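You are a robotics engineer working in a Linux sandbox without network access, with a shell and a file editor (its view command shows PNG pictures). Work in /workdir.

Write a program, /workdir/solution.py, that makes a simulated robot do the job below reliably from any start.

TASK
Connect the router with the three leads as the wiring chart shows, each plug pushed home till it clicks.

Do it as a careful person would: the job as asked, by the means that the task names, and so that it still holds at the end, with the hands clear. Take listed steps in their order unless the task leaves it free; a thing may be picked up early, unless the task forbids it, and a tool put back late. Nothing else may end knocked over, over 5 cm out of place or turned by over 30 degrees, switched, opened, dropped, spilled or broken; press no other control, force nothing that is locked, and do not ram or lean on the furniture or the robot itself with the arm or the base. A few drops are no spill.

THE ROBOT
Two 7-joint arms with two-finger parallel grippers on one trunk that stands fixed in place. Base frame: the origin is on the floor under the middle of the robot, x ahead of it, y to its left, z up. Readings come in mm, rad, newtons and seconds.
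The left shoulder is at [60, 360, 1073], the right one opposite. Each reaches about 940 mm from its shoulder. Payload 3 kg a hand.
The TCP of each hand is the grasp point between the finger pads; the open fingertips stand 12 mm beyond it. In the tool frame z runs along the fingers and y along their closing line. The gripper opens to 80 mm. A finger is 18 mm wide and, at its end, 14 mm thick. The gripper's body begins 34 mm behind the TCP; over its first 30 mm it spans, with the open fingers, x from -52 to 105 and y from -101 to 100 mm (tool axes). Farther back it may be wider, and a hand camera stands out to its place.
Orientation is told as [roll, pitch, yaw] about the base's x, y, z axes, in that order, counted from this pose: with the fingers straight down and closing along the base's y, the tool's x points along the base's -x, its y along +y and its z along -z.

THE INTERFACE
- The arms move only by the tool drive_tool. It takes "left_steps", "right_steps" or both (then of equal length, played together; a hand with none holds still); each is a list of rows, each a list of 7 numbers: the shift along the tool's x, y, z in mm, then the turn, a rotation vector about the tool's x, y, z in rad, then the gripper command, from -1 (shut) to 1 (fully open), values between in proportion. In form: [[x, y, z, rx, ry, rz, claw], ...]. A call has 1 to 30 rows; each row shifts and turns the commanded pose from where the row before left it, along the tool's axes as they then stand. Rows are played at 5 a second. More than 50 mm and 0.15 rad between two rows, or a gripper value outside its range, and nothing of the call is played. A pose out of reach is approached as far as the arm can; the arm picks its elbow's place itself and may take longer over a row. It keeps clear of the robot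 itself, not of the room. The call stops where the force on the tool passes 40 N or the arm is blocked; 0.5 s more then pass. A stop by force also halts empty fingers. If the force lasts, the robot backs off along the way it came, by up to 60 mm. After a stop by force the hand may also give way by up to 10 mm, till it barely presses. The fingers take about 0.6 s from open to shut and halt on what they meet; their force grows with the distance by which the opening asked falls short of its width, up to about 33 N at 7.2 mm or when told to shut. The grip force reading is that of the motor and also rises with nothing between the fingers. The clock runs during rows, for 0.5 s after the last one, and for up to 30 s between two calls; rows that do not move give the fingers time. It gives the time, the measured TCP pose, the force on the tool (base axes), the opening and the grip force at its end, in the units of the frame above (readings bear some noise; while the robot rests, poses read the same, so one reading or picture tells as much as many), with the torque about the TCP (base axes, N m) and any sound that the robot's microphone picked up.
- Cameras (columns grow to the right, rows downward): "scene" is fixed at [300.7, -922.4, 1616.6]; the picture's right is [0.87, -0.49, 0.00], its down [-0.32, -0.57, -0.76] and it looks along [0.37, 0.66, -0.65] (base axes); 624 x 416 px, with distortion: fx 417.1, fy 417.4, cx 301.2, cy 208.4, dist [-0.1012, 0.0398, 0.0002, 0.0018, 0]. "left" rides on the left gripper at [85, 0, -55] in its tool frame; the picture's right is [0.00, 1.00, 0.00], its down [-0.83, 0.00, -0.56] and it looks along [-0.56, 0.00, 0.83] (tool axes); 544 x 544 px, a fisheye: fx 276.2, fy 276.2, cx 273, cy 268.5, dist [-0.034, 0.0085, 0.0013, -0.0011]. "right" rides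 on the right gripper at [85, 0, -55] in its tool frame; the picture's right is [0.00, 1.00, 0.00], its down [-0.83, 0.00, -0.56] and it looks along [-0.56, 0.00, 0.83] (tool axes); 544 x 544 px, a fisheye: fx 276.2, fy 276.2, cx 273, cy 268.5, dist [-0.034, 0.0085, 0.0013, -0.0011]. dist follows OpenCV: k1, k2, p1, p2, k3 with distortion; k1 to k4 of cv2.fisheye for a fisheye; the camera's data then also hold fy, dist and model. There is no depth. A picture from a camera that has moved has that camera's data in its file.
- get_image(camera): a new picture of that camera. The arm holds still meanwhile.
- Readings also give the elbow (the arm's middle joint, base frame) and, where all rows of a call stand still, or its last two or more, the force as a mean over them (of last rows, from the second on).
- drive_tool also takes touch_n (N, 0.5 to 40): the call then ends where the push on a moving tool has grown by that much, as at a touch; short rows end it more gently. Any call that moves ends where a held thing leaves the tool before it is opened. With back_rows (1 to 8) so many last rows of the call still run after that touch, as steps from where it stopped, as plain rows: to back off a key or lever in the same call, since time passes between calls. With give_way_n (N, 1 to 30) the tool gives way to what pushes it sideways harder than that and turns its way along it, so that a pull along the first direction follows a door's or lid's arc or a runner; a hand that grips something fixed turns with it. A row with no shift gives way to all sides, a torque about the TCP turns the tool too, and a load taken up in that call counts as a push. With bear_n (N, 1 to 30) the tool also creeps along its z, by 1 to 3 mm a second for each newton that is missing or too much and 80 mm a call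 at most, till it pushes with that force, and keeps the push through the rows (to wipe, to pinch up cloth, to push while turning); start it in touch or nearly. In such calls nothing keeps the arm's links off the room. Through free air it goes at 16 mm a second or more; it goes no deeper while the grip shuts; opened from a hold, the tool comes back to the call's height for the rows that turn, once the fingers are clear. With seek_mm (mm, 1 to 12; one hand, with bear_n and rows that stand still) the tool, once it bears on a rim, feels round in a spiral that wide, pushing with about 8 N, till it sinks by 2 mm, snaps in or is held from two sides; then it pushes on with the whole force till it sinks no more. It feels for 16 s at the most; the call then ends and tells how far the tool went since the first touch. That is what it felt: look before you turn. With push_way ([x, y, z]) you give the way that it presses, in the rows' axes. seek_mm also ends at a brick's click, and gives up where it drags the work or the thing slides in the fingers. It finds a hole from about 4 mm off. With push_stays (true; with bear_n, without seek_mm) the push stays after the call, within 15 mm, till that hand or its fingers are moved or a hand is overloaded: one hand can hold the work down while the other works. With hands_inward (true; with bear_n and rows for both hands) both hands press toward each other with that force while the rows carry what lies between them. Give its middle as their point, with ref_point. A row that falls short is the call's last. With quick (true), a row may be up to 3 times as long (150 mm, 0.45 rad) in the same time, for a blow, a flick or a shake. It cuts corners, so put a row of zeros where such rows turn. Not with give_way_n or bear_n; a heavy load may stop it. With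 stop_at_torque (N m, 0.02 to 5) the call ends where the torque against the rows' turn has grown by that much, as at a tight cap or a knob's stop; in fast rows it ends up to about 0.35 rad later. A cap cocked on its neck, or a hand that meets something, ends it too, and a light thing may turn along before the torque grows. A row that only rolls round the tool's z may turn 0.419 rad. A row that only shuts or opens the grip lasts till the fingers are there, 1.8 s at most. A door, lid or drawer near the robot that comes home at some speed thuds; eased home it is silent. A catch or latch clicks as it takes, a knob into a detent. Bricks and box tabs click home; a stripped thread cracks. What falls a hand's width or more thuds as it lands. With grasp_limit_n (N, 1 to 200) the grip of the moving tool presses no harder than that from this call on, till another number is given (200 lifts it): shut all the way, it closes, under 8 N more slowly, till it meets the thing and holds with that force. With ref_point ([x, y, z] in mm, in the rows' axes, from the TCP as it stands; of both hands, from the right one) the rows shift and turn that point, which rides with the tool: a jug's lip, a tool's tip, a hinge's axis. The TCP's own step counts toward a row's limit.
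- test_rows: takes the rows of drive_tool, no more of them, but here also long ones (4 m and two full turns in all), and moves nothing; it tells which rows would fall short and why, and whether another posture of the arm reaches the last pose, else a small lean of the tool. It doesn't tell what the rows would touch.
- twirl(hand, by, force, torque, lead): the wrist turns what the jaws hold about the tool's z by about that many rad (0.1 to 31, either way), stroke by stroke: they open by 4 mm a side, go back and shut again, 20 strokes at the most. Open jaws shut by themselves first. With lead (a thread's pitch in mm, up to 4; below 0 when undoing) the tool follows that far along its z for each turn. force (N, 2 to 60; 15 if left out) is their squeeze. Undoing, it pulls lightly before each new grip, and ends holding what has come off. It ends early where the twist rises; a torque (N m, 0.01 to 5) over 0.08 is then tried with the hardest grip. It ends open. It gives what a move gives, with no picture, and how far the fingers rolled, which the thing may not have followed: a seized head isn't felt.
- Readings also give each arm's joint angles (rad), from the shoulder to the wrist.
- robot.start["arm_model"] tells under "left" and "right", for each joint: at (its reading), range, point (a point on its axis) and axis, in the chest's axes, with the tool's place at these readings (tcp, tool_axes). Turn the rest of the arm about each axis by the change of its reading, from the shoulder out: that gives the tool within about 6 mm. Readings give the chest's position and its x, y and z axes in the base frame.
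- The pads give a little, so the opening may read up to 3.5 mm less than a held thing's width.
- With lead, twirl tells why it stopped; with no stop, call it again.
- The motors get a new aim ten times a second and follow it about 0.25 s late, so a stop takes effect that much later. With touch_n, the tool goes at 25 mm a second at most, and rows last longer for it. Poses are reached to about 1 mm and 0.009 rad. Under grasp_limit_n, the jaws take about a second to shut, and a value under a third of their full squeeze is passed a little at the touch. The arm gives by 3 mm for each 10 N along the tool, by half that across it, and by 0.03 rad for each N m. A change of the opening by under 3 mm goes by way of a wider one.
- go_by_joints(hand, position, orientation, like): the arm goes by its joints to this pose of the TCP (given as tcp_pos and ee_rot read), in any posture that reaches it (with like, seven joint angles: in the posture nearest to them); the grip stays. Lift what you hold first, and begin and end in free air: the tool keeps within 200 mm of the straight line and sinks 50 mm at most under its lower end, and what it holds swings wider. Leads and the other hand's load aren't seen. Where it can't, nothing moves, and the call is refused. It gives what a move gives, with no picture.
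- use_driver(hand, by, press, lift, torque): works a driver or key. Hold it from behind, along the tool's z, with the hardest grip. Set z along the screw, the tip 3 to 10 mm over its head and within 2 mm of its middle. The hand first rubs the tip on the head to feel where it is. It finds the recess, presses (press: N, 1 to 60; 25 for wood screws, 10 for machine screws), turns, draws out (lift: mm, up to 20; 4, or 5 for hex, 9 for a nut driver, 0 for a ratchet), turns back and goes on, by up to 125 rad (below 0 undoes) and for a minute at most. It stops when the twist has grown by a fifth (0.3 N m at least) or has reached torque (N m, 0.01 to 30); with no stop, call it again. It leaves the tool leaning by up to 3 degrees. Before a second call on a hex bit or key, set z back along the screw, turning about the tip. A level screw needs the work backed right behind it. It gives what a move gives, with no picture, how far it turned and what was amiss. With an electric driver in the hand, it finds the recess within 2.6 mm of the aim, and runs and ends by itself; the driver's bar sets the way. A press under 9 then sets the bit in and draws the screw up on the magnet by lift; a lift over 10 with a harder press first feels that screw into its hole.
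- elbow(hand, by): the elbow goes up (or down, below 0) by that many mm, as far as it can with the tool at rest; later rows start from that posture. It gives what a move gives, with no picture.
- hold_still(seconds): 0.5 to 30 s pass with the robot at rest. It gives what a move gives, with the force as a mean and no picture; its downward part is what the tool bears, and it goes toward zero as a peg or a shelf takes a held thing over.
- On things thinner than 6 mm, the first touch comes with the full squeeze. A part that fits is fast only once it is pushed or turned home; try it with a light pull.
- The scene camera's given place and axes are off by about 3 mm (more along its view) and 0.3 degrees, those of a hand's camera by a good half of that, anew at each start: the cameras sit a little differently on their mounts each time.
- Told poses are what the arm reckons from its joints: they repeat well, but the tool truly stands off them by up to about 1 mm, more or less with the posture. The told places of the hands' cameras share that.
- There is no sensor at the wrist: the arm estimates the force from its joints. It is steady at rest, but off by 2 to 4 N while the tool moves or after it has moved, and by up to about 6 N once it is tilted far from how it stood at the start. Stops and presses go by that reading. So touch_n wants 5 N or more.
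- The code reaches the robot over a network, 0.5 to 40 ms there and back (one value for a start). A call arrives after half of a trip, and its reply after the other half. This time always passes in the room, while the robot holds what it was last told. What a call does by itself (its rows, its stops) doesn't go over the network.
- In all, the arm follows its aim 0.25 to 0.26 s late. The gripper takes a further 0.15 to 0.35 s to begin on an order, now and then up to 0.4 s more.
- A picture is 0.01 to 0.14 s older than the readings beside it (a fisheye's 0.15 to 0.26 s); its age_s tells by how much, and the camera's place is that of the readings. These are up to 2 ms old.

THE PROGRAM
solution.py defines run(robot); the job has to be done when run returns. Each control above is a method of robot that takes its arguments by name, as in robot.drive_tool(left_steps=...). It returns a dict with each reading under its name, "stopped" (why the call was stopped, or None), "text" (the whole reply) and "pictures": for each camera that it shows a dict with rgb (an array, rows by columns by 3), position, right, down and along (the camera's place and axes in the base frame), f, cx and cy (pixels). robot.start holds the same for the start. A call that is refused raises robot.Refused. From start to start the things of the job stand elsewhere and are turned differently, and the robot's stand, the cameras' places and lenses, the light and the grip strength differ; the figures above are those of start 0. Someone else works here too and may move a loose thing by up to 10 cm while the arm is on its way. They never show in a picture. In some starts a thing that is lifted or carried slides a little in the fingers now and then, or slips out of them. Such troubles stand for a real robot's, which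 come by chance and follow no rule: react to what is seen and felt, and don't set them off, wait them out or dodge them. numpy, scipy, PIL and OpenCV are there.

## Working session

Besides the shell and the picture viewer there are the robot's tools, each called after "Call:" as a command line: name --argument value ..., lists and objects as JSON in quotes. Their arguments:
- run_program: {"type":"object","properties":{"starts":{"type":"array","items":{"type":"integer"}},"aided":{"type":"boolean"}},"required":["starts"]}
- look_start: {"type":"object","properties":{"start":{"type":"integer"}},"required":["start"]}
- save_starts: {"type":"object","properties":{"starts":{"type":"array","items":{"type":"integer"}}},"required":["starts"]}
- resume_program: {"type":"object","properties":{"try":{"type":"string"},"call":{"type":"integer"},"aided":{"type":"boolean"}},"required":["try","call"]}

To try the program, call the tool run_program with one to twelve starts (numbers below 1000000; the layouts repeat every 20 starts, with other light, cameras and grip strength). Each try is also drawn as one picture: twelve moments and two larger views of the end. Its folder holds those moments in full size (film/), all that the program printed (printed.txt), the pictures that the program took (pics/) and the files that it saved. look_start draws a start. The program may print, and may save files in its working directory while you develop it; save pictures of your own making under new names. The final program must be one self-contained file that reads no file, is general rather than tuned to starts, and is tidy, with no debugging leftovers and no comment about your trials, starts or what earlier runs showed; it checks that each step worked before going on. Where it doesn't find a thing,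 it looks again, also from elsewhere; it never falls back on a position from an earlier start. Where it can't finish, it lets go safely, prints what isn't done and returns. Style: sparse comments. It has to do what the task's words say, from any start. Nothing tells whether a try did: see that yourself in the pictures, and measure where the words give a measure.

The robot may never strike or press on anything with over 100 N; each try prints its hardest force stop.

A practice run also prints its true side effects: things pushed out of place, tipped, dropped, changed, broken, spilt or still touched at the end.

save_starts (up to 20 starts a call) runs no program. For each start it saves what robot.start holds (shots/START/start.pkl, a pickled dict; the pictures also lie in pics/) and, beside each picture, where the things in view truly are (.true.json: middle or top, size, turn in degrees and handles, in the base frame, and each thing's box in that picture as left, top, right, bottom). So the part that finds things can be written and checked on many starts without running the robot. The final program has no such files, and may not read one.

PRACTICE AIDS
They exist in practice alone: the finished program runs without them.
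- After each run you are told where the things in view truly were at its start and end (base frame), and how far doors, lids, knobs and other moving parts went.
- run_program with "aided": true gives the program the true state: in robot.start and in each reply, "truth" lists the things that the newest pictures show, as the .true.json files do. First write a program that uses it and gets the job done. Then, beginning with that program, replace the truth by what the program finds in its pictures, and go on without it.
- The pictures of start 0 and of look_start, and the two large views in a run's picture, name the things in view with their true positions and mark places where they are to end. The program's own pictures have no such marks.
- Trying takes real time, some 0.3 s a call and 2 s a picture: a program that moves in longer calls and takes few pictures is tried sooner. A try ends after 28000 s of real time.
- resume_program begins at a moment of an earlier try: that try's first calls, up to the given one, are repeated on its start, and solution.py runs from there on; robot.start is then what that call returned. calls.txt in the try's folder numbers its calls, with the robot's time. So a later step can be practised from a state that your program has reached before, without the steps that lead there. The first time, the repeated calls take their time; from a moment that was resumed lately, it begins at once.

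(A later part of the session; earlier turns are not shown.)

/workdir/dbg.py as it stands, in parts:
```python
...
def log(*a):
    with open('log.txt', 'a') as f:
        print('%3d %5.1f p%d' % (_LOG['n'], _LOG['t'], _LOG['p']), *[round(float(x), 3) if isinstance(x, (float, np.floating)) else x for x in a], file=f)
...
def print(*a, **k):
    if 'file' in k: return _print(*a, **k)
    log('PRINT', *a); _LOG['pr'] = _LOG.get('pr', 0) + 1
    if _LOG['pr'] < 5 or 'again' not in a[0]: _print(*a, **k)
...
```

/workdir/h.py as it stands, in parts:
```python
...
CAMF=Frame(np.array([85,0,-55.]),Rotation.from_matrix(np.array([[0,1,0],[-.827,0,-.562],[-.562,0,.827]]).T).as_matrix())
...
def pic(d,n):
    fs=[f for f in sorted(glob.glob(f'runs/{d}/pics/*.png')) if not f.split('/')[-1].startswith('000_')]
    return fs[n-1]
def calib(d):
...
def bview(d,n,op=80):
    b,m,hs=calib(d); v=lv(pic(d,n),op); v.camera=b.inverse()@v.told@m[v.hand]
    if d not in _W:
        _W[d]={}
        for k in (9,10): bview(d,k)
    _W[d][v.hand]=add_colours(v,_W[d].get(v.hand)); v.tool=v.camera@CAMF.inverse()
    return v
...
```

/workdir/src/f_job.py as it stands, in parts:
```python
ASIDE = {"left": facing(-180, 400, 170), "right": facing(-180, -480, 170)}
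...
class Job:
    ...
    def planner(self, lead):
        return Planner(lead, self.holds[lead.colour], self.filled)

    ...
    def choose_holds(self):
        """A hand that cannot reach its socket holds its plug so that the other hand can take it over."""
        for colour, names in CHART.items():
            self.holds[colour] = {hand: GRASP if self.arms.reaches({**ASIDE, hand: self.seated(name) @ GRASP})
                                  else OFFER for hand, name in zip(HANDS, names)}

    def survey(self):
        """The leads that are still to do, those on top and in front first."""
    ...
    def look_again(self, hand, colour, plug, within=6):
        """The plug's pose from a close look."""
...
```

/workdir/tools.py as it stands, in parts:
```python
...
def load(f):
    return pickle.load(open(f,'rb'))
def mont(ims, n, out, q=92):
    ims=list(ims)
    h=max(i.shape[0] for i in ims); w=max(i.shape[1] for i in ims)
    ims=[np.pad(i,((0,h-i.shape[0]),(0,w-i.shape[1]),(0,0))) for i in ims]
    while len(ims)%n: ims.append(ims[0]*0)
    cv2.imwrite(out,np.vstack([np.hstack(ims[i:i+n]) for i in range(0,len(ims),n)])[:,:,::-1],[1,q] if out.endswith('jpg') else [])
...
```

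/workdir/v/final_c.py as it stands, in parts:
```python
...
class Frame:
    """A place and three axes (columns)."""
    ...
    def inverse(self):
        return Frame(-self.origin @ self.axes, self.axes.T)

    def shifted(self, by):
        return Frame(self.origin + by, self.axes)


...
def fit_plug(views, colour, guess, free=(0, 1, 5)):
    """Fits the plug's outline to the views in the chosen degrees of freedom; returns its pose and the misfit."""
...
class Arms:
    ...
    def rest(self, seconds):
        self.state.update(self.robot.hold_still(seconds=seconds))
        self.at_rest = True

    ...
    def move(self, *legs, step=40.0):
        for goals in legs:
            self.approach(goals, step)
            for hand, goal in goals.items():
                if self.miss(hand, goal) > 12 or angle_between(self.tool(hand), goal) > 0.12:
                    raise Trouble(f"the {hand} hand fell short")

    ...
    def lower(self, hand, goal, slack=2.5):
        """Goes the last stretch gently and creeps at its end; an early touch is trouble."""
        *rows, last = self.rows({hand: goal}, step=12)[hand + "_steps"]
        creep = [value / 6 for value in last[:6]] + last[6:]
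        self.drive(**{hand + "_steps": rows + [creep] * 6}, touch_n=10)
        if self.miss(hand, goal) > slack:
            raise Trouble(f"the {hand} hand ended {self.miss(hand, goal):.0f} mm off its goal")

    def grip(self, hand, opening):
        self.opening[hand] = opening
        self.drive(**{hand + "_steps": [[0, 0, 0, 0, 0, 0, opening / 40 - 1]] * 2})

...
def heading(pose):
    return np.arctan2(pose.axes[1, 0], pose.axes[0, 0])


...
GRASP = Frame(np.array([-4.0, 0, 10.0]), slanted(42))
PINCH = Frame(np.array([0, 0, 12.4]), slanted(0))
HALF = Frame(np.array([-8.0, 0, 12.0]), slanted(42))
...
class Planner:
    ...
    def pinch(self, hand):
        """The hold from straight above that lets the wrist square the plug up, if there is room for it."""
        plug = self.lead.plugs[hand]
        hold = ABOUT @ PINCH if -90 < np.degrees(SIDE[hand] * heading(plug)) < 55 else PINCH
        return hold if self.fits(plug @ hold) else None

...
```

```bash
cd /workdir && cat tools.py h.py dbg.py mkexp.sh build.sh e7.py e5.py; sed -n 1,270p runs/040_start140/calls.txt | awk '{printf "%s | ", $0} END {print ""}' | cut -c1-7000
```

```text
import pickle, numpy as np, cv2, glob, json
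def load(f):
    return pickle.load(open(f,'rb'))
def mont(ims, n, out, q=92):
    ims=list(ims)
    h=max(i.shape[0] for i in ims); w=max(i.shape[1] for i in ims)
    ims=[np.pad(i,((0,h-i.shape[0]),(0,w-i.shape[1]),(0,0))) for i in ims]
    while len(ims)%n: ims.append(ims[0]*0)
    cv2.imwrite(out,np.vstack([np.hstack(ims[i:i+n]) for i in range(0,len(ims),n)])[:,:,::-1],[1,q] if out.endswith('jpg') else [])
def project(p, X):
    X=np.asarray(X,float); d=X-np.asarray(p['position'])
    c=np.stack([d@np.asarray(p['right']),d@np.asarray(p['down']),d@np.asarray(p['along'])],-1)
    k=p['dist']
    if p['model']=='fisheye':
        r=np.hypot(c[...,0],c[...,1])+1e-9; t=np.arctan2(r,c[...,2]); t2=t*t
        s=t*(1+t2*(k[0]+t2*(k[1]+t2*(k[2]+t2*k[3]))))/r
        x,y=c[...,0]*s,c[...,1]*s
    else:
        a,b=c[...,0]/c[...,2],c[...,1]/c[...,2]; r2=a*a+b*b; g=1+r2*(k[0]+r2*(k[1]+r2*k[4]))
        x=a*g+2*k[2]*a*b+k[3]*(r2+2*a*a); y=b*g+k[2]*(r2+2*b*b)+2*k[3]*a*b
    return np.stack([p['cx']+p['f']*x,p['cy']+p['fy']*y],-1)
def ray(p,uv):
    uv=np.asarray(uv,float); x=(uv[...,0]-p['cx'])/p['f']; y=(uv[...,1]-p['cy'])/p['fy']; k=p['dist']
    if p['model']=='fisheye':
        td=np.hypot(x,y)+1e-12; t=td.copy()
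        for _ in range(10):
            t2=t*t; t=td/(1+t2*(k[0]+t2*(k[1]+t2*(k[2]+t2*k[3]))))
        c=np.stack([np.sin(t)*x/td,np.sin(t)*y/td,np.cos(t)],-1)
    else:
        q=cv2.undistortPoints(np.stack([x,y],-1).reshape(-1,1,2),np.eye(3),np.array(k,float)).reshape(uv.shape)
        c=np.concatenate([q,np.ones(q.shape[:-1]+(1,))],-1); c/=np.linalg.norm(c,axis=-1,keepdims=True)
    return c@np.array([p['right'],p['down'],p['along']])
def ortho(p,x0,x1,y0,y1,z,s):
    xs=np.arange(x1,x0,-1/s); ys=np.arange(y1,y0,-1/s)
    X=np.stack(np.broadcast_arrays(xs[:,None],ys[None,:],z),-1)
    uv=project(p,X).astype(np.float32)
    return cv2.remap(p['rgb'],uv[...,0],uv[...,1],cv2.INTER_CUBIC)
def crop(im,u0,v0,u1,v1,s): return cv2.resize(np.ascontiguousarray(im[v0:v1,u0:u1]),None,fx=s,fy=s,interpolation=cv2.INTER_CUBIC)
def grid(im,x1,y1,s,step=10):
    im=im.copy()
    for x in range(int(x1//step*step),int(x1-im.shape[0]/s),-step):
        v=int((x1-x)*s); cv2.line(im,(0,v),(12,v),(255,0,0),1); cv2.putText(im,str(x),(14,v+4),0,0.4,(255,0,0),1)
    for y in range(int(y1//step*step),int(y1-im.shape[1]/s),-step):
        u=int((y1-y)*s); cv2.line(im,(u,0),(u,12),(255,0,0),1); cv2.putText(im,str(y),(u-12,24),0,0.4,(255,0,0),1)
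    return im
import json,glob,cv2,numpy as np,pickle,time,sys
src=''.join(open(f).read() for f in sorted(glob.glob('/workdir/src/*.py')))
exec(compile(src,'solution','exec'))
from tools import mont
np.set_printoptions(precision=1,suppress=True,linewidth=200)
SH={**{s:(0,0) for s in(0,1,2,4,6,8,12)},**{s:(0,50) for s in(3,10,11,13,14,16,19)},**{s:(0,100) for s in(5,15,18)},17:(0,150),7:(-50,-50),9:(-50,-50)}
def TO(s): return np.array([783+SH[s%20][0],38+SH[s%20][1],846.])
def lp(f):
    p=json.load(open(f[:-4]+'.json')); p['rgb']=cv2.imread(f)[:,:,::-1].copy(); return p
CAMF=Frame(np.array([85,0,-55.]),Rotation.from_matrix(np.array([[0,1,0],[-.827,0,-.562],[-.562,0,.827]]).T).as_matrix())
def mkview(h,p,op=80):
    c=Frame(np.array(p['position'],float),Rotation.from_matrix(np.array([p['right'],p['down'],p['along']]).T).as_matrix())
    return View(h,p,c@CAMF.inverse(),op)
def lv(f,op=80): return mkview('left' if 'left' in f else 'right',lp(f),op)
def runviews(d): return [lv(f) for f in sorted(glob.glob(d+'/pics/*.png')) if 'scene' not in f]
import re
def pic(d,n):
    fs=[f for f in sorted(glob.glob(f'runs/{d}/pics/*.png')) if not f.split('/')[-1].startswith('000_')]
    return fs[n-1]
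def calib(d):
    import os
    c=f'v/cal_{d}.pkl'
    if not os.path.exists(c):
        vs=[lv(pic(d,n)) for n in range(1,9)]
        s=int(d.split('start')[1]); b,m,hs=fit_board(vs,upright(*TO(s),0))
        pickle.dump((b.origin,b.axes,{k:(x.origin,x.axes) for k,x in m.items()},hs),open(c,'wb'))
    o,a,m,hs=pickle.load(open(c,'rb'))
    return Frame(o,a),{k:Frame(*x) for k,x in m.items()},hs
_W={}
def bview(d,n,op=80):
    b,m,hs=calib(d); v=lv(pic(d,n),op); v.camera=b.inverse()@v.told@m[v.hand]
    if d not in _W:
        _W[d]={}
        for k in (9,10): bview(d,k)
    _W[d][v.hand]=add_colours(v,_W[d].get(v.hand)); v.tool=v.camera@CAMF.inverse()
    return v
def overlay(v,colour,pose,r=70,s=3):
    c=v.project(pose.origin).astype(int); u0,v0=np.clip(c-r,0,544-2*r)
    a=np.uint8(v.rgb[v0:v0+2*r,u0:u0+2*r]); b=np.uint8(255*(v.colours[colour]*(0.4+0.6*v.free))[v0:v0+2*r,u0:u0+2*r])
    out=[]
    for im in (a,np.dstack([b]*3)):
        im=cv2.resize(im,None,fx=s,fy=s,interpolation=cv2.INTER_CUBIC)
        for part in (box(-14,14,WIDTH[colour]/2,6.5),RELIEF):
            p=((v.project(pose@part)-[u0,v0]+0.5)*s).astype(np.int32); cv2.polylines(im,[cv2.convexHull(p)],True,(255,0,0),1)
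        out.append(im)
    return out


np.set_printoptions(precision=1, suppress=True, linewidth=250)
_LOG = {'n': 0, 't': 0, 'p': 0}
def log(*a):
    with open('log.txt', 'a') as f:
        print('%3d %5.1f p%d' % (_LOG['n'], _LOG['t'], _LOG['p']), *[round(float(x), 3) if isinstance(x, (float, np.floating)) else x for x in a], file=f)
class _Spy:
    def __init__(s, r): s._r = r; s.start = r.start; s.Refused = r.Refused
    def __getattr__(s, k):
        fn = getattr(s._r, k)
        def call(**kw):
            rep = fn(**kw); _LOG['n'] += 1; _LOG['t'] = rep.get('time', _LOG['t'])
            if k == 'get_image': _LOG['p'] += 1
            if k == 'test_rows': log('   .test', rep['text'][:300])
            elif k != 'get_image':
                hs = [h for h in HANDS if h + '_steps' in kw or kw.get('hand') == h]
                log('   .' + k[:5], {a: b for a, b in kw.items() if 'steps' not in a and a != 'push_way'} or '', *[f"{h[0]} {rep[h+'_tcp_pos']} w{rep[h+'_grip_width']} F{rep[h+'_ft_force']}" for h in hs], 'STOP ' + str(rep['stopped']) if rep['stopped'] else '', 'HEARD ' + str(rep['heard']) if rep.get('heard') else '')
            if k == 'drive_tool' and 'short' in rep['text']: log('SHORT', [l for l in rep['text'].split(chr(10)) if 'short' in l][0][:220])
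            t = rep.get('truth')
            if t and k == 'get_image':
                t = t['things'] if isinstance(t, dict) else t
                log('   .truth', kw['camera'], ' '.join(f"{x['name'][:3]}{[int(c) for c in x['centre']]}y{x['yaw']:.0f}t{x['tilt']}" for x in sorted(t, key=lambda x: x['name']) if 'plug' in x['name'] or 'remote' in x['name']))
            return rep
        return call
_print = print
def print(*a, **k):
    if 'file' in k: return _print(*a, **k)
    log('PRINT', *a); _LOG['pr'] = _LOG.get('pr', 0) + 1
    if _LOG['pr'] < 5 or 'again' not in a[0]: _print(*a, **k)
_run = run
def run(robot):
    _run(_Spy(robot))
# usage: mkexp.sh rundir expfile   (practice only: experiment appended to the sources)
cd /workdir; python3 - "$1" "$2" <<'P'
import sys
from h import *
b,m,hs=calib(sys.argv[1])
cal=repr((b.origin.tolist(),b.axes.tolist(),{k:(x.origin.tolist(),x.axes.tolist()) for k,x in m.items()},{k:v.tolist() for k,v in hs.items()}))
bview(sys.argv[1],9); import h
wood=repr({k:v.tolist() for k,v in h._W[sys.argv[1]].items()})
pre=f'''
def resumed(robot):
    job=Job(robot); o,a,m,hs={cal}
    job.arms.board=Frame(np.array(o),np.array(a)); job.arms.mounts={{k:Frame(*map(np.array,x)) for k,x in m.items()}}
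    job.holes={{k:np.array(v) for k,v in hs.items()}}; job.arms.wood={{k:np.float32(v) for k,v in {wood}.items()}}
    for hand in HANDS: job.arms.opening[hand]=0.0 if job.arms.width(hand)<18 else min(80.0,job.arms.width(hand))
    return job
def see(job,tag,colour):
    job.arms.robot.hold_still(seconds=0.8)
    t=job.arms.robot.get_image(camera='scene').get('truth'); t=t['things'] if isinstance(t,dict) else t
    log('SEE',tag,' '.join(f"{{(np.array(x['centre'])-job.arms.board.origin).round().astype(int).tolist()}}y{{x['yaw']:.0f}}t{{x['tilt']}}" for x in t if x['name']==colour+' plug'))
'''
open('solution.py','w').write(src+pre+open(sys.argv[2]).read()+open('dbg.py').read())
P
cd /workdir; cat src/*.py > solution.py; [ "$1" = final ] || cat dbg.py >> solution.py; python3 -c "import ast;ast.parse(open('solution.py').read())"; wc -l solution.py
def run(robot):
    job=resumed(robot)
    job.filled={'LAN 1':'left','media LAN':'right','POWER':'left','OUT':'right'}
    job.locate_sockets=lambda: None
    tip=job.tip_over
    def tip2(hand,place):
        log('TIP',hand,job.arms.held[hand].axes[0]); tip(hand,place)
        job.arms.rest(0.8)
        for cam in HANDS:
            t=robot.get_image(camera=cam).get('truth'); t=t['things'] if isinstance(t,dict) else t
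            log('TIPPED',[(x['centre'],x['yaw'],x['tilt'],x['foot_top_z']) for x in t if x['name']=='blue plug'])
    job.tip_over=tip2
    job.run()
def run(robot):
    job=resumed(robot); arms=job.arms; job.choose_holds()
    job.filled={'LAN 1':'left','media LAN':'right','POWER':'left','OUT':'right'}
    lead=job.survey()[0]
    pl=job.planner(lead); hand='left'; hold=pl.pinch(hand)
    def tr(tag):
        t=robot.get_image(camera='left').get('truth'); t=t['things'] if isinstance(t,dict) else t
        log(tag,[( (np.array(x['centre'])-arms.board.origin).round(1).tolist(),{k:v for k,v in x.items() if k not in('centre','box','name')}) for x in t if x['name']=='blue plug'])
    log('survey',{h:(p.origin,np.degrees(heading(p))) for h,p in lead.plugs.items()},hold is PINCH)
    arms.opening[hand]=25
    arms.move({**ASIDE, hand: (lead.plugs[hand] @ hold).shifted(Z * 45)})
    plug=job.look_again(hand,'blue',lead.plugs[hand]); log('close',plug.origin,np.degrees(heading(plug))); tr('before')
    arms.lower(hand,plug@hold); arms.rest(0.5); tr('lowered')
    arms.grip(hand,0); arms.rest(0.5); tr('gripped')
    arms.move({hand: plug.shifted(Z * 25) @ hold}, step=20); arms.rest(0.5); tr('lifted')
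1 6.7 s drive_tool | 2 7.7 s hold_still | 3 7.7 s get_image | 4 7.7 s get_image | 5 10.4 s drive_tool | 6 11.4 s hold_still | 7 11.4 s get_image | 8 11.5 s get_image | 9 13.8 s drive_tool | 10 14.8 s hold_still | 11 14.8 s get_image | 12 14.8 s get_image | 13 16.7 s drive_tool | 14 17.7 s hold_still | 15 17.7 s get_image | 16 17.7 s get_image | 17 18.2 s test_rows | 18 18.2 s test_rows | 19 18.2 s test_rows | 20 18.2 s test_rows | 21 18.2 s test_rows | 22 18.2 s test_rows | 23 18.9 s drive_tool | 24 19.9 s hold_still | 25 19.9 s get_image | 26 20.0 s get_image | 27 25.2 s drive_tool | 28 26.2 s hold_still | 29 26.2 s get_image | 30 27.1 s drive_tool | 31 29.1 s drive_tool | 32 30.4 s drive_tool | 33 31.1 s drive_tool | 34 32.6 s drive_tool | 35 34.3 s drive_tool | 36 35.3 s hold_still | 37 35.3 s get_image | 38 36.2 s drive_tool | 39 38.2 s drive_tool | 40 39.5 s drive_tool | 41 40.2 s drive_tool | 42 41.7 s drive_tool | 43 44.8 s drive_tool | 44 46.5 s drive_tool | 45 47.5 s hold_still | 46 47.5 s get_image | 47 48.8 s drive_tool | 48 66.7 s drive_tool | 49 67.7 s drive_tool | 50 68.5 s drive_tool | 51 69.5 s hold_still | 52 69.5 s get_image | 53 70.9 s drive_tool | 54 83.1 s drive_tool | 55 84.0 s drive_tool | 56 84.9 s drive_tool | 57 85.9 s hold_still | 58 85.9 s get_image | 59 87.2 s drive_tool | 60 105.0 s drive_tool | 61 105.8 s drive_tool | 62 107.2 s drive_tool | 63 108.1 s drive_tool | 64 111.4 s drive_tool | 65 112.9 s drive_tool | 66 114.5 s drive_tool | 67 115.6 s drive_tool | 68 116.3 s drive_tool | 69 117.8 s drive_tool | 70 119.3 s drive_tool | 71 121.0 s drive_tool | 72 122.1 s drive_tool | 73 122.8 s drive_tool | 74 124.3 s drive_tool | 75 127.2 s drive_tool | 76 128.3 s hold_still | 77 128.3 s get_image | 78 128.4 s get_image | 79 133.5 s drive_tool |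 80 134.5 s hold_still | 81 134.5 s get_image | 82 135.4 s drive_tool | 83 137.5 s drive_tool | 84 138.8 s drive_tool | 85 139.5 s drive_tool | 86 141.2 s drive_tool | 87 142.7 s drive_tool | 88 143.7 s hold_still | 89 143.7 s get_image | 90 144.6 s drive_tool | 91 146.6 s drive_tool | 92 147.9 s drive_tool | 93 148.6 s drive_tool | 94 150.1 s drive_tool | 95 153.8 s drive_tool | 96 155.4 s drive_tool | 97 156.4 s hold_still | 98 156.4 s get_image | 99 157.7 s drive_tool | 100 164.5 s drive_tool | 101 165.4 s drive_tool | 102 166.1 s drive_tool | 103 167.1 s hold_still | 104 167.1 s get_image | 105 168.4 s drive_tool | 106 171.7 s drive_tool | 107 172.6 s drive_tool | 108 173.3 s drive_tool | 109 174.3 s hold_still | 110 174.3 s get_image | 111 175.7 s drive_tool | 112 192.1 s drive_tool | 113 193.0 s drive_tool | 114 194.3 s drive_tool | 115 195.2 s drive_tool | 116 198.1 s drive_tool | 117 200.3 s drive_tool | 118 202.1 s drive_tool | 119 203.4 s drive_tool | 120 204.1 s drive_tool | 121 205.6 s drive_tool | 122 207.9 s drive_tool | 123 209.6 s drive_tool | 124 210.9 s drive_tool | 125 211.8 s drive_tool | 126 213.3 s drive_tool | 127 216.3 s drive_tool | 128 217.4 s hold_still | 129 217.4 s get_image | 130 217.5 s get_image | 131 222.5 s drive_tool | 132 223.5 s hold_still | 133 223.5 s get_image | 134 224.7 s drive_tool | 135 226.8 s drive_tool | 136 228.1 s drive_tool | 137 228.8 s drive_tool | 138 230.7 s drive_tool | 139 232.7 s drive_tool | 140 233.8 s hold_still | 141 233.8 s get_image | 142 234.7 s drive_tool | 143 236.7 s drive_tool | 144 238.0 s drive_tool | 145 238.7 s drive_tool | 146 240.2 s drive_tool | 147 243.2 s drive_tool | 148 244.2 s drive_tool | 149 245.2 s hold_still | 150 245.2 s get_image | 151 246.5 s drive_tool | 152 256.6 s drive_tool | 153 257.7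 s drive_tool | 154 258.5 s drive_tool | 155 259.8 s drive_tool | 156 261.3 s drive_tool | 157 262.4 s drive_tool | 158 266.0 s drive_tool | 159 267.4 s drive_tool | 160 270.3 s drive_tool | 161 271.3 s hold_still | 162 271.3 s get_image | 163 274.0 s drive_tool | 164 278.5 s drive_tool | 165 280.0 s drive_tool | 166 283.5 s hold_still | 167 286.4 s drive_tool | 168 288.9 s drive_tool | 169 291.9 s drive_tool | 170 292.9 s hold_still | 171 292.9 s get_image | 172 294.2 s drive_tool | 173 295.8 s drive_tool | 174 297.5 s drive_tool | 175 298.6 s drive_tool | 176 299.3 s drive_tool | 177 300.8 s drive_tool | 178 303.7 s drive_tool | 179 304.7 s hold_still | 180 304.7 s get_image | 181 304.8 s get_image | 182 308.7 s drive_tool | 183 309.7 s hold_still | 184 309.7 s get_image | 185 309.9 s get_image | 186 313.8 s drive_tool | 187 314.8 s hold_still | 188 314.8 s get_image | 189 317.9 s drive_tool | 190 319.2 s drive_tool | 191 320.3 s drive_tool | 192 323.2 s drive_tool | 193 326.0 s drive_tool | 194 329.2 s drive_tool | 195 330.2 s hold_still | 196 330.2 s get_image | 197 333.4 s drive_tool | 198 338.6 s drive_tool | 199 339.7 s drive_tool | 200 343.2 s hold_still | 201 345.9 s drive_tool | 202 348.4 s drive_tool | 203 351.7 s drive_tool | 204 352.7 s hold_still | 205 352.7 s get_image | 206 354.8 s drive_tool | 207 358.0 s drive_tool | 208 359.3 s drive_tool | 209 361.8 s drive_tool | 210 362.9 s drive_tool | 211 366.3 s drive_tool | 212 367.3 s drive_tool | 213 370.2 s drive_tool | 214 371.2 s hold_still | 215 371.2 s get_image | 216 371.4 s get_image | 217 375.1 s drive_tool | 218 376.1 s hold_still | 219 376.1 s get_image | 220 376.2 s get_image | 221 382.4 s drive_tool | 222 383.4 s hold_still | 223 383.4 s get_image | 224 386.7 s drive_tool | 225 388.0 s drive_tool |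 226 389.3 s drive_tool | 227 390.0 s drive_tool | 228 390.9 s drive_tool | 229 394.4 s drive_tool | 230 396.5 s drive_tool | 231 397.5 s hold_still | 232 397.5 s get_image | 233 397.6 s get_image | 234 401.2 s drive_tool | 235 402.2 s hold_still | 236 402.2 s get_image | 237 402.4 s get_image | 238 408.5 s drive_tool | 239 409.5 s hold_still | 240 409.5 s get_image | 241 412.7 s drive_tool | 242 414.1 s drive_tool | 243 415.4 s drive_tool | 244 416.1 s drive_tool | 245 417.1 s drive_tool | 246 421.6 s drive_tool | 247 423.7 s drive_tool | 248 424.7 s hold_still | 249 424.7 s get_image | 250 424.8 s get_image | 251 427.7 s drive_tool | 252 428.7 s hold_still | 253 428.8 s get_image | 254 429.0 s get_image | 255 434.5 s drive_tool | 256 435.5 s hold_still | 257 435.5 s get_image | 258 438.7 s drive_tool | 259 439.9 s drive_tool | 260 441.3 s drive_tool | 261 442.0 s drive_tool | 262 442.9 s drive_tool | 263 446.7 s drive_tool | 264 448.8 s drive_tool | 265 449.8 s hold_still | 266 449.8 s get_image | 267 449.9 s get_image | 268 452.9 s drive_tool | 269 453.9 s hold_still | 270 453.9 s get_image | 
```

```bash
cd /workdir && cat > t28.py <<'E'
from h import *
d='040_start140'
fs=[f for f in sorted(glob.glob(f'runs/{d}/pics/*.png')) if not f.split('/')[-1].startswith('000_')]
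ims=[]
for n in range(9,30):
    im=cv2.imread(fs[n-1])[:,:,::-1].copy()
    im=cv2.resize(im,(300,300),interpolation=cv2.INTER_AREA)
    cv2.putText(im,f'{n} '+fs[n-1].split('/')[-1],(5,20),0,0.55,(255,255,0),2)
    ims.append(im)
mont(ims[2:],5,'pics/m.jpg')
E
python3 t28.py
```

```text
(no output)
```

View /workdir/pics/m.jpg

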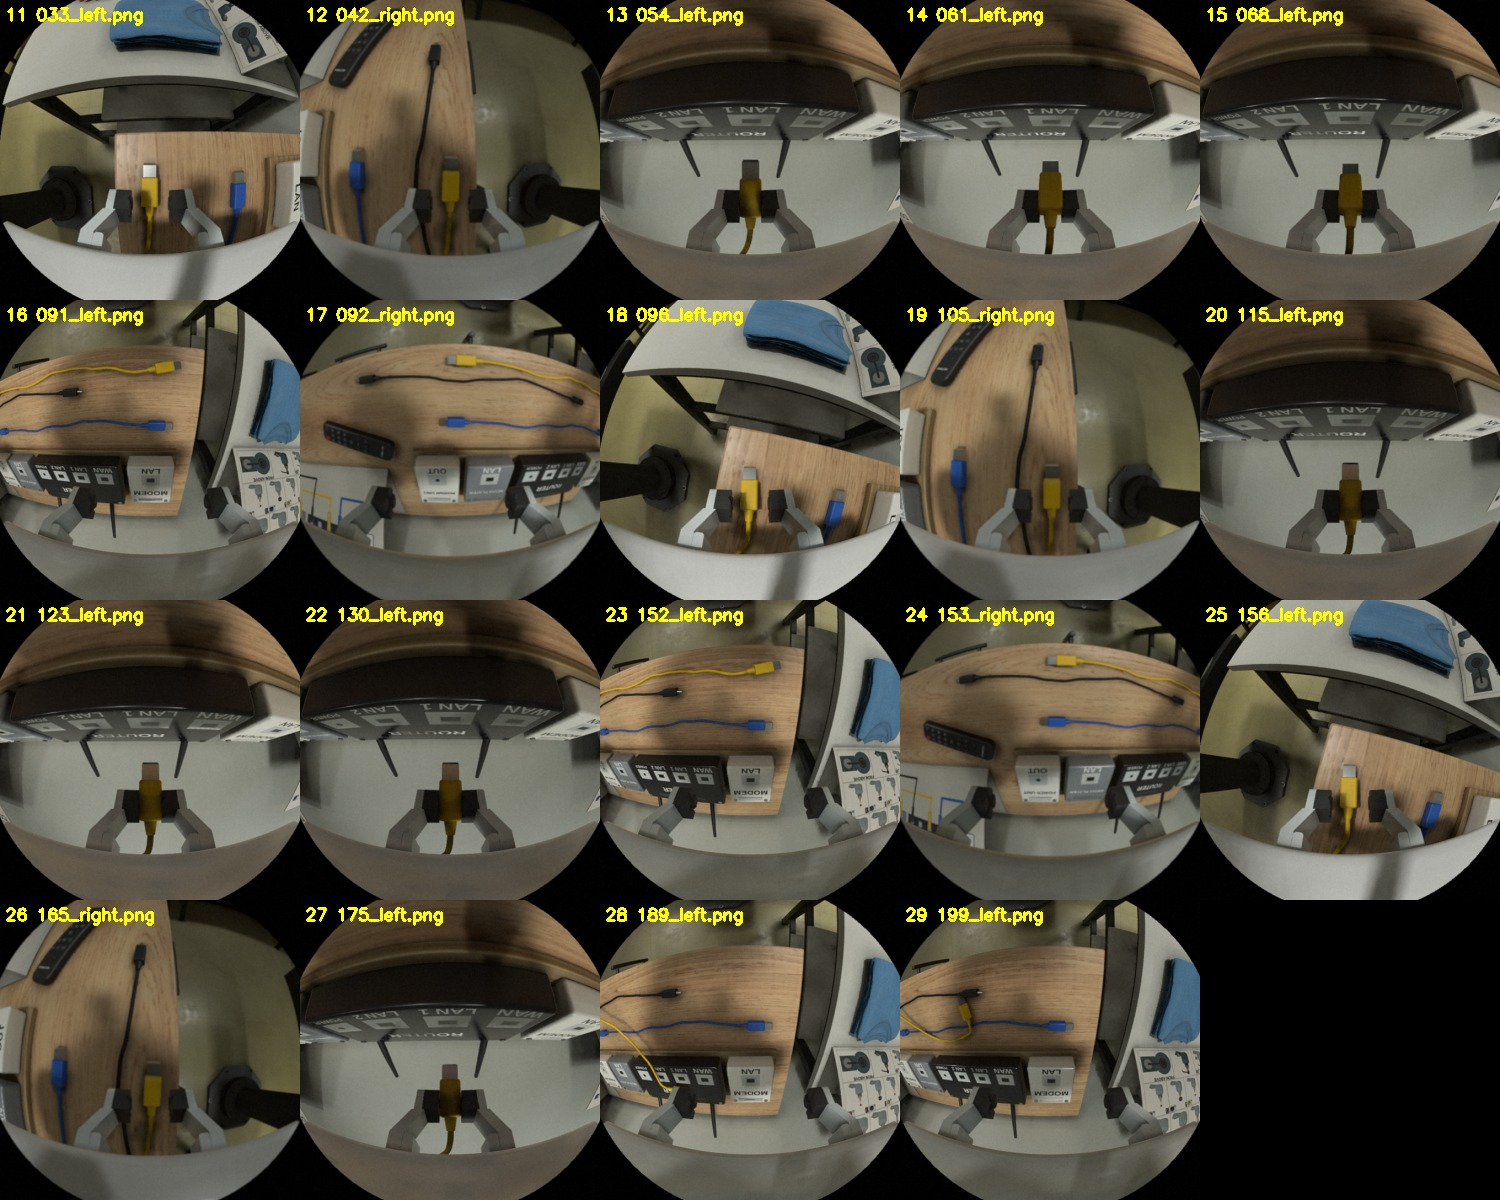

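```bash
cd /workdir && cat > t28.py <<'E'
from h import *
d='040_start140'
b,m,hs=calib(d)
print(b.origin, Rotation.from_matrix(b.axes).as_rotvec(degrees=True), {k:(b@v).round(1) for k,v in hs.items()})
ims=[]
for n in (11,13,14,15,18,20,21,22,25,27):
    im=cv2.imread(pic(d,n))[:,:,::-1].copy()
    im=im[270:470,192:352]
    im=np.uint8(np.clip(im*(1.0 if n in(11,18,25) else 2.0),0,255))
    im=cv2.resize(im,None,fx=2,fy=2,interpolation=cv2.INTER_CUBIC)
    cv2.putText(im,f'{n}',(5,20),0,0.55,(255,255,0),2)
    ims.append(im)
mont(ims,5,'pics/m.jpg')
job_tool=None
for n in (13,14,15,20,21,22,27):
    v=bview(d,n,14.3)
    tool=v.tool
    exp=tool@GRASP.inverse()
    pose,mis=fit_plug([v],'yellow',exp,free=(0,1,2,4))
    rel=exp.inverse()@pose
    print(n,exp.origin,rel.origin,Rotation.from_matrix(rel.axes).as_rotvec(degrees=True),round(mis,3))
E
python3 t28.py
```

```text
[783.2  38.  846.8] [ 0.   0.  -0.1] {'modem LAN': array([783.3, 169.3, 846.8]), 'WAN': array([783.2,  86.1, 846.8]), 'LAN 1': array([783.1,  38.1, 846.8]), 'LAN 2': array([783.2,  -9.7, 846.8]), 'POWER': array([783.1, -57.6, 846.8]), 'media LAN': array([ 783. , -142.3,  846.8]), 'OUT': array([ 782.9, -234. ,  846.8])}
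13 [ 0.3  0.4 57.8] [ 1.2  0.2 -4.7] [-0.  -0.2  0. ] 0.008
14 [-5.2  0.4 59.2] [5.1 0.2 3.4] [ 0.  13.8 -0. ] 0.008
15 [ 5.8  1.2 57.7] [4.1 0.2 1.5] [ 0.  13.4 -0. ] 0.006
20 [ 0.9  0.3 57.5] [0.1 0.2 0.4] [-0.   9.9 -0. ] 0.001
21 [-4.5  1.5 57. ] [0.2 0.2 1.2] [-0.   8.9  0. ] 0.002
22 [ 5.8  1.1 57.4] [0.2 0.1 1.2] [-0.   8.3  0. ] 0.001
27 [ 0.1  2.4 56.8] [-0.6  0.4 -9. ] [-0.  18.3 -0. ] 0.046
```

View /workdir/pics/m.jpg

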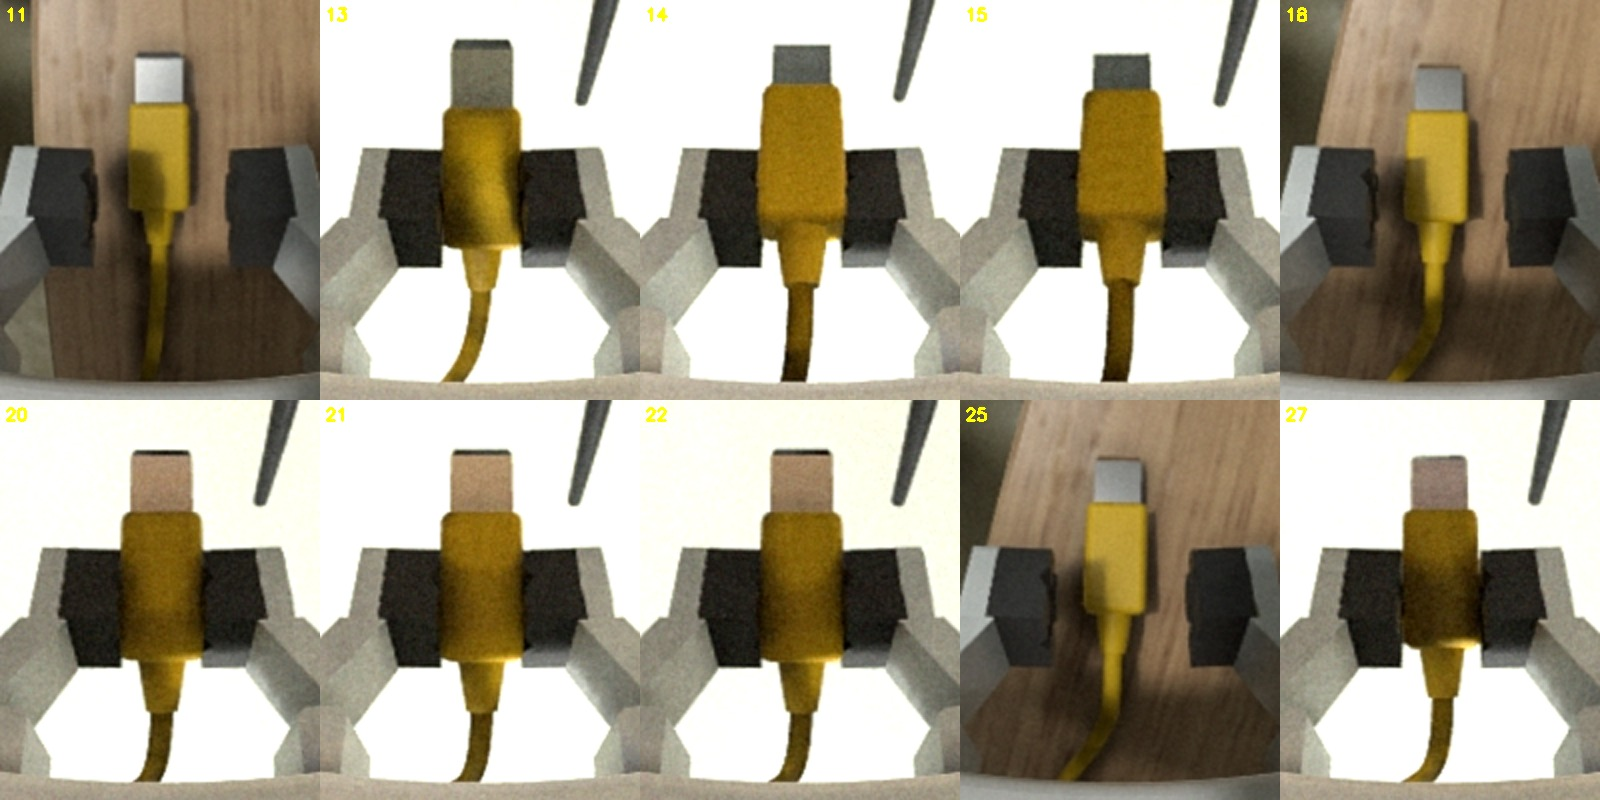

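```bash
cd /workdir && cat > t28.py <<'E'
from h import *
d='040_start140'
fs=[f for f in sorted(glob.glob(f'runs/{d}/pics/*.png')) if not f.split('/')[-1].startswith('000_')]
ims=[]
for n in (30,31,34,35,36,37,38,41,42,43,46,47,51,56,61):
    im=cv2.imread(fs[n-1])[:,:,::-1].copy()
    im=cv2.resize(im,(300,300),interpolation=cv2.INTER_AREA)
    cv2.putText(im,f'{n} '+fs[n-1].split('/')[-1],(5,20),0,0.55,(255,255,0),2)
    ims.append(im)
mont(ims,5,'pics/m.jpg')
E
python3 t28.py
```

```text
(no output)
```

View /workdir/pics/m.jpg

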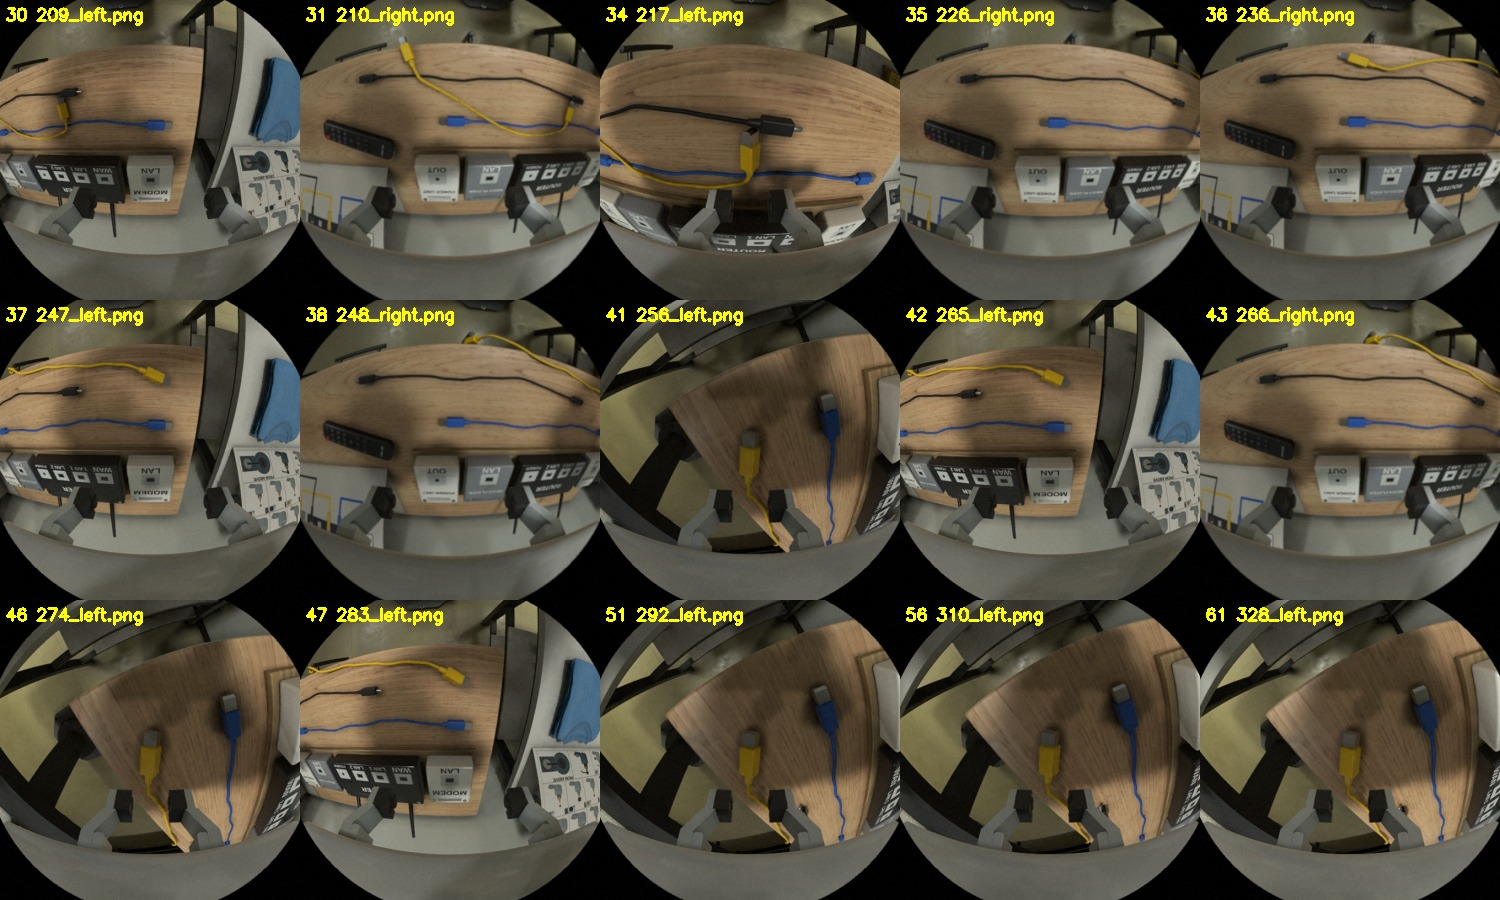

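```bash
cd /workdir && cat > e11.py <<'E'
def run(robot):
    job=resumed(robot); arms=job.arms; job.choose_holds()
    lead=[l for l in job.survey() if l.colour=='yellow'][0]
    pl=job.planner(lead); hand='left'; hold=pl.pinch(hand)
    def tr(tag):
        t=robot.get_image(camera='left').get('truth'); t=t['things'] if isinstance(t,dict) else t
        log(tag,[( (np.array(x['centre'])-arms.board.origin).round(1).tolist(),{k:v for k,v in x.items() if k not in('centre','box','name')}) for x in t if x['name']=='yellow plug'])
    log('survey',{h:(p.origin,np.degrees(heading(p))) for h,p in lead.plugs.items()},hold is PINCH)
    arms.opening[hand]=25
    arms.move({**ASIDE, hand: (lead.plugs[hand] @ hold).shifted(Z * 45)})
    plug=job.look_again(hand,'yellow',lead.plugs[hand]); log('close',plug.origin,np.degrees(heading(plug))); tr('before')
    arms.lower(hand,plug@hold); arms.rest(0.5); tr('lowered')
    arms.grip(hand,0); arms.rest(0.5); tr('gripped')
    arms.rest(2); tr('gripped2')
    arms.move({hand: plug.shifted(Z * 25) @ hold}, step=20); arms.rest(0.5); tr('lifted')
    arms.move({hand: plug.shifted(Z * 100) @ hold}, step=20); arms.rest(0.5); tr('lifted')
E
sh mkexp.sh 040_start140 e11.py; ls runs | tail -3
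```

```text
040_start147
040_start148
040_start149
```

Call:
resume_program --try "040_start140" --call 230 --aided true

```text
start 140: the program ran to its end; ended at 425 s after 32 calls; force stops 0; side effects: yellow lead a is still touched; picture: runs/041_start140/film.png
truly, at the start (base frame, mm): blue lead middle [694.0, -12.0, 803.0]; blue plug middle [697.0, 180.0, 806.0], turned -1.0 degrees; blue plug middle [692.0, -205.0, 806.0], turned 179.0 degrees; yellow lead middle [598.0, 0.0, 803.0]; yellow plug middle [603.0, 193.0, 806.0], turned -1.0 degrees; yellow plug middle [593.0, -192.0, 806.0], turned 179.0 degrees; black lead middle [621.0, -153.0, 803.0]; black plug middle [632.0, 38.0, 806.0], turned -3.0 degrees; black plug middle [610.0, -343.0, 806.0], turned 177.0 degrees; remote control middle [720.0, -400.0, 809.0], turned 160.0 degrees
truly, at the end (base frame, mm): blue lead middle [694.0, -12.0, 803.0]; blue plug middle [697.0, 180.0, 806.0], turned -1.0 degrees; blue plug middle [692.0, -205.0, 806.0], turned 179.0 degrees; yellow lead middle [570.0, 132.0, 774.0]; yellow plug middle [617.0, 175.0, 911.0], turned -21.0 degrees; yellow plug middle [564.0, 181.0, 596.0], turned 136.0 degrees; black lead middle [620.0, -152.0, 803.0]; black plug middle [632.0, 38.0, 806.0], turned -4.0 degrees; black plug middle [610.0, -343.0, 806.0], turned 177.0 degrees; remote control middle [720.0, -400.0, 809.0], turned 160.0 degrees; blue pot lid middle [680.0, -700.0, 831.0], turned 90.0 degrees; wiring chart middle [884.0, -555.0, 933.0], turned -90.0 degrees; blue-lidded travel pot middle [680.0, -700.0, 817.0], turned 90.0 degrees; folded blue t-shirt middle [652.0, 508.0, 771.0], turned -89.0 degrees; yellow spray button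 middle [710.0, -790.0, 911.0], slid to -0.0 (shut 0.0, open 5.0); clear spray cover middle [710.0, -790.0, 907.0], turned 160.0 degrees
truly, parts that move: top sideboard drawer slides from 0 (shut) to 308 (open) mm: 0 at the start, 0 to 0 on the way, 0 at the end; left sideboard door turns from 0 (shut) to 108 (open) degrees: 0 at the start, 0 to 0 on the way, -0 at the end; yellow spray button slides from 0 (shut) to 5 (open) mm: -0 at the start, -0 to -0 on the way, -0 at the end
```

```bash
cd /workdir && grep -v 'test\|truth' runs/041_start140/log.txt | cut -c1-330 | tail -22
```

```text
  8 398.2 p0    .hold_ {'seconds': 0.5}  
 11 402.7 p2    .drive  l [658.8, 29.4, 998.0] w79.9 F[-0.4, -1.6, -1.1] r [657.6, -332.2, 997.3] w79.7 F[-1.0, -1.5, 0.7]  
 12 403.7 p2    .hold_ {'seconds': 0.5}  
 14 403.7 p4 survey {'left': (array([-166.6,  135.3,  -39.5]), np.float64(66.95877916083047))} True
 15 410.3 p4    .drive  l [616.1, 171.4, 864.2] w24.7 F[0.0, -0.2, -0.6] r [602.4, -441.5, 1016.1] w79.7 F[-1.0, 0.5, 0.4]  
 16 411.3 p4    .hold_ {'seconds': 0.5}  
 17 411.3 p5 close [-167.9  131.5  -39.5] 62.668
 18 411.3 p6 before [([-166.2, 136.0, -34.8], {'size': [15.0, 13.0, 51.0], 'yaw': -20.0, 'tilt': 75, 'foot_top_z': [797.0, 828.0]}), ([-227.2, -212.0, -103.8], {'size': [15.0, 13.0, 51.0], 'yaw': 164.0, 'tilt': 35, 'foot_top_z': [716.0, 769.0]})]
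 19 414.6 p6    .drive {'touch_n': 10} l [615.6, 169.5, 820.0] w24.7 F[-0.3, -0.6, 1.2]  
 20 415.6 p6    .hold_ {'seconds': 0.5}  
 21 415.6 p7 lowered [([-166.2, 136.0, -34.8], {'size': [15.0, 13.0, 51.0], 'yaw': -20.0, 'tilt': 75, 'foot_top_z': [797.0, 828.0]}), ([-227.2, -212.0, -103.8], {'size': [15.0, 13.0, 51.0], 'yaw': 164.0, 'tilt': 35, 'foot_top_z': [716.0, 769.0]})]
 22 416.9 p7    .drive  l [615.6, 169.6, 820.0] w17.8 F[-0.3, -0.1, 1.3]  
 23 417.9 p7    .hold_ {'seconds': 0.5}  
 24 417.9 p8 gripped [([-165.2, 136.0, -34.8], {'size': [15.0, 13.0, 51.0], 'yaw': -21.0, 'tilt': 75, 'foot_top_z': [797.0, 828.0]}), ([-227.2, -212.0, -103.8], {'size': [15.0, 13.0, 51.0], 'yaw': 164.0, 'tilt': 35, 'foot_top_z': [716.0, 769.0]})]
 25 420.4 p8    .hold_ {'seconds': 2}  
 26 420.4 p9 gripped2 [([-165.2, 136.0, -34.8], {'size': [15.0, 13.0, 51.0], 'yaw': -21.0, 'tilt': 75, 'foot_top_z': [797.0, 828.0]}), ([-227.2, -212.0, -103.8], {'size': [15.0, 13.0, 51.0], 'yaw': 164.0, 'tilt': 35, 'foot_top_z': [716.0, 769.0]})]
 27 421.4 p9    .drive  l [614.9, 169.8, 844.9] w17.8 F[0.8, -0.9, -0.6]  
 28 422.4 p9    .hold_ {'seconds': 0.5}  
 29 422.4 p10 lifted [([-166.2, 136.0, -9.8], {'size': [15.0, 13.0, 51.0], 'yaw': -21.0, 'tilt': 74, 'foot_top_z': [821.0, 853.0]}), ([-227.2, -210.0, -103.8], {'size': [15.0, 13.0, 51.0], 'yaw': 169.0, 'tilt': 40, 'foot_top_z': [717.0, 769.0]})]
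 30 423.7 p10    .drive  l [615.8, 170.8, 919.3] w17.8 F[-0.2, -2.0, -1.6]  
 31 424.7 p10    .hold_ {'seconds': 0.5}  
 32 424.7 p11 lifted [([-166.2, 137.0, 64.2], {'size': [15.0, 13.0, 51.0], 'yaw': -21.0, 'tilt': 74, 'foot_top_z': [896.0, 927.0]}), ([-219.2, 143.0, -250.8], {'size': [15.0, 13.0, 51.0], 'yaw': 136.0, 'tilt': 37, 'foot_top_z': [571.0, 621.0]})]
```

```bash
cd /workdir && sh build.sh final && nproc && ls runs | awk -F_ '{print $1}' | uniq -c | tr '\n' ' ' && cat > t29.py <<'E'
from h import *
import os
from multiprocessing import Pool
def work(d):
    try:
        b,m,hs=calib(d)
    except Exception as e:
        return []
    fs=[f for f in sorted(glob.glob(f'runs/{d}/pics/*.png')) if not f.split('/')[-1].startswith('000_')]
    out=[]
    for n,f in enumerate(fs,1):
        if n<11: continue
        p=json.load(open(f[:-4]+'.json'))
        c=Frame(np.array(p['position'],float),Rotation.from_matrix(np.array([p['right'],p['down'],p['along']]).T).as_matrix())
        tool=b.inverse()@c@CAMF.inverse()
        for hn,hold in (('G',GRASP),('H',HALF)):
            exp=tool@hold.inverse()
            if exp.axes[2,0]>-0.95: continue
            for name,hole in hs.items():
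                o=exp.origin-hole-Z*56
                if abs(o[1])<4 and abs(o[0])<9 and abs(o[2])<4 and hn=='G':
                    out.append((d,n,name,o))
    return out
if __name__=='__main__':
    ds=[d for d in sorted(os.listdir('runs')) if int(d.split('start')[1])>=100 and os.path.exists(f'runs/{d}/pics/009_right.png')]
    print(len(ds))
    with Pool(4) as P: r=sum(P.map(work,ds),[])
    pickle.dump(r,open('v/holds.pkl','wb')); print(len(r))
E
time python3 t29.py
```

```text
1021 solution.py
2
      1 002       1 003       1 004       1 005       1 006       6 007       1 008       3 009      12 010       1 011      11 012      12 013      12 014       1 015       1 016       1 017       1 018      12 019      10 020      10 021       4 022       1 023       1 024       1 025       1 026       1 027       1 028      10 029      10 030       1 031       1 032       1 033       1 034       1 035       1 036       1 037       1 038       1 039      10 040       1 041 37
223
real	0m8.228s
user	0m14.110s
sys	0m1.476s
```

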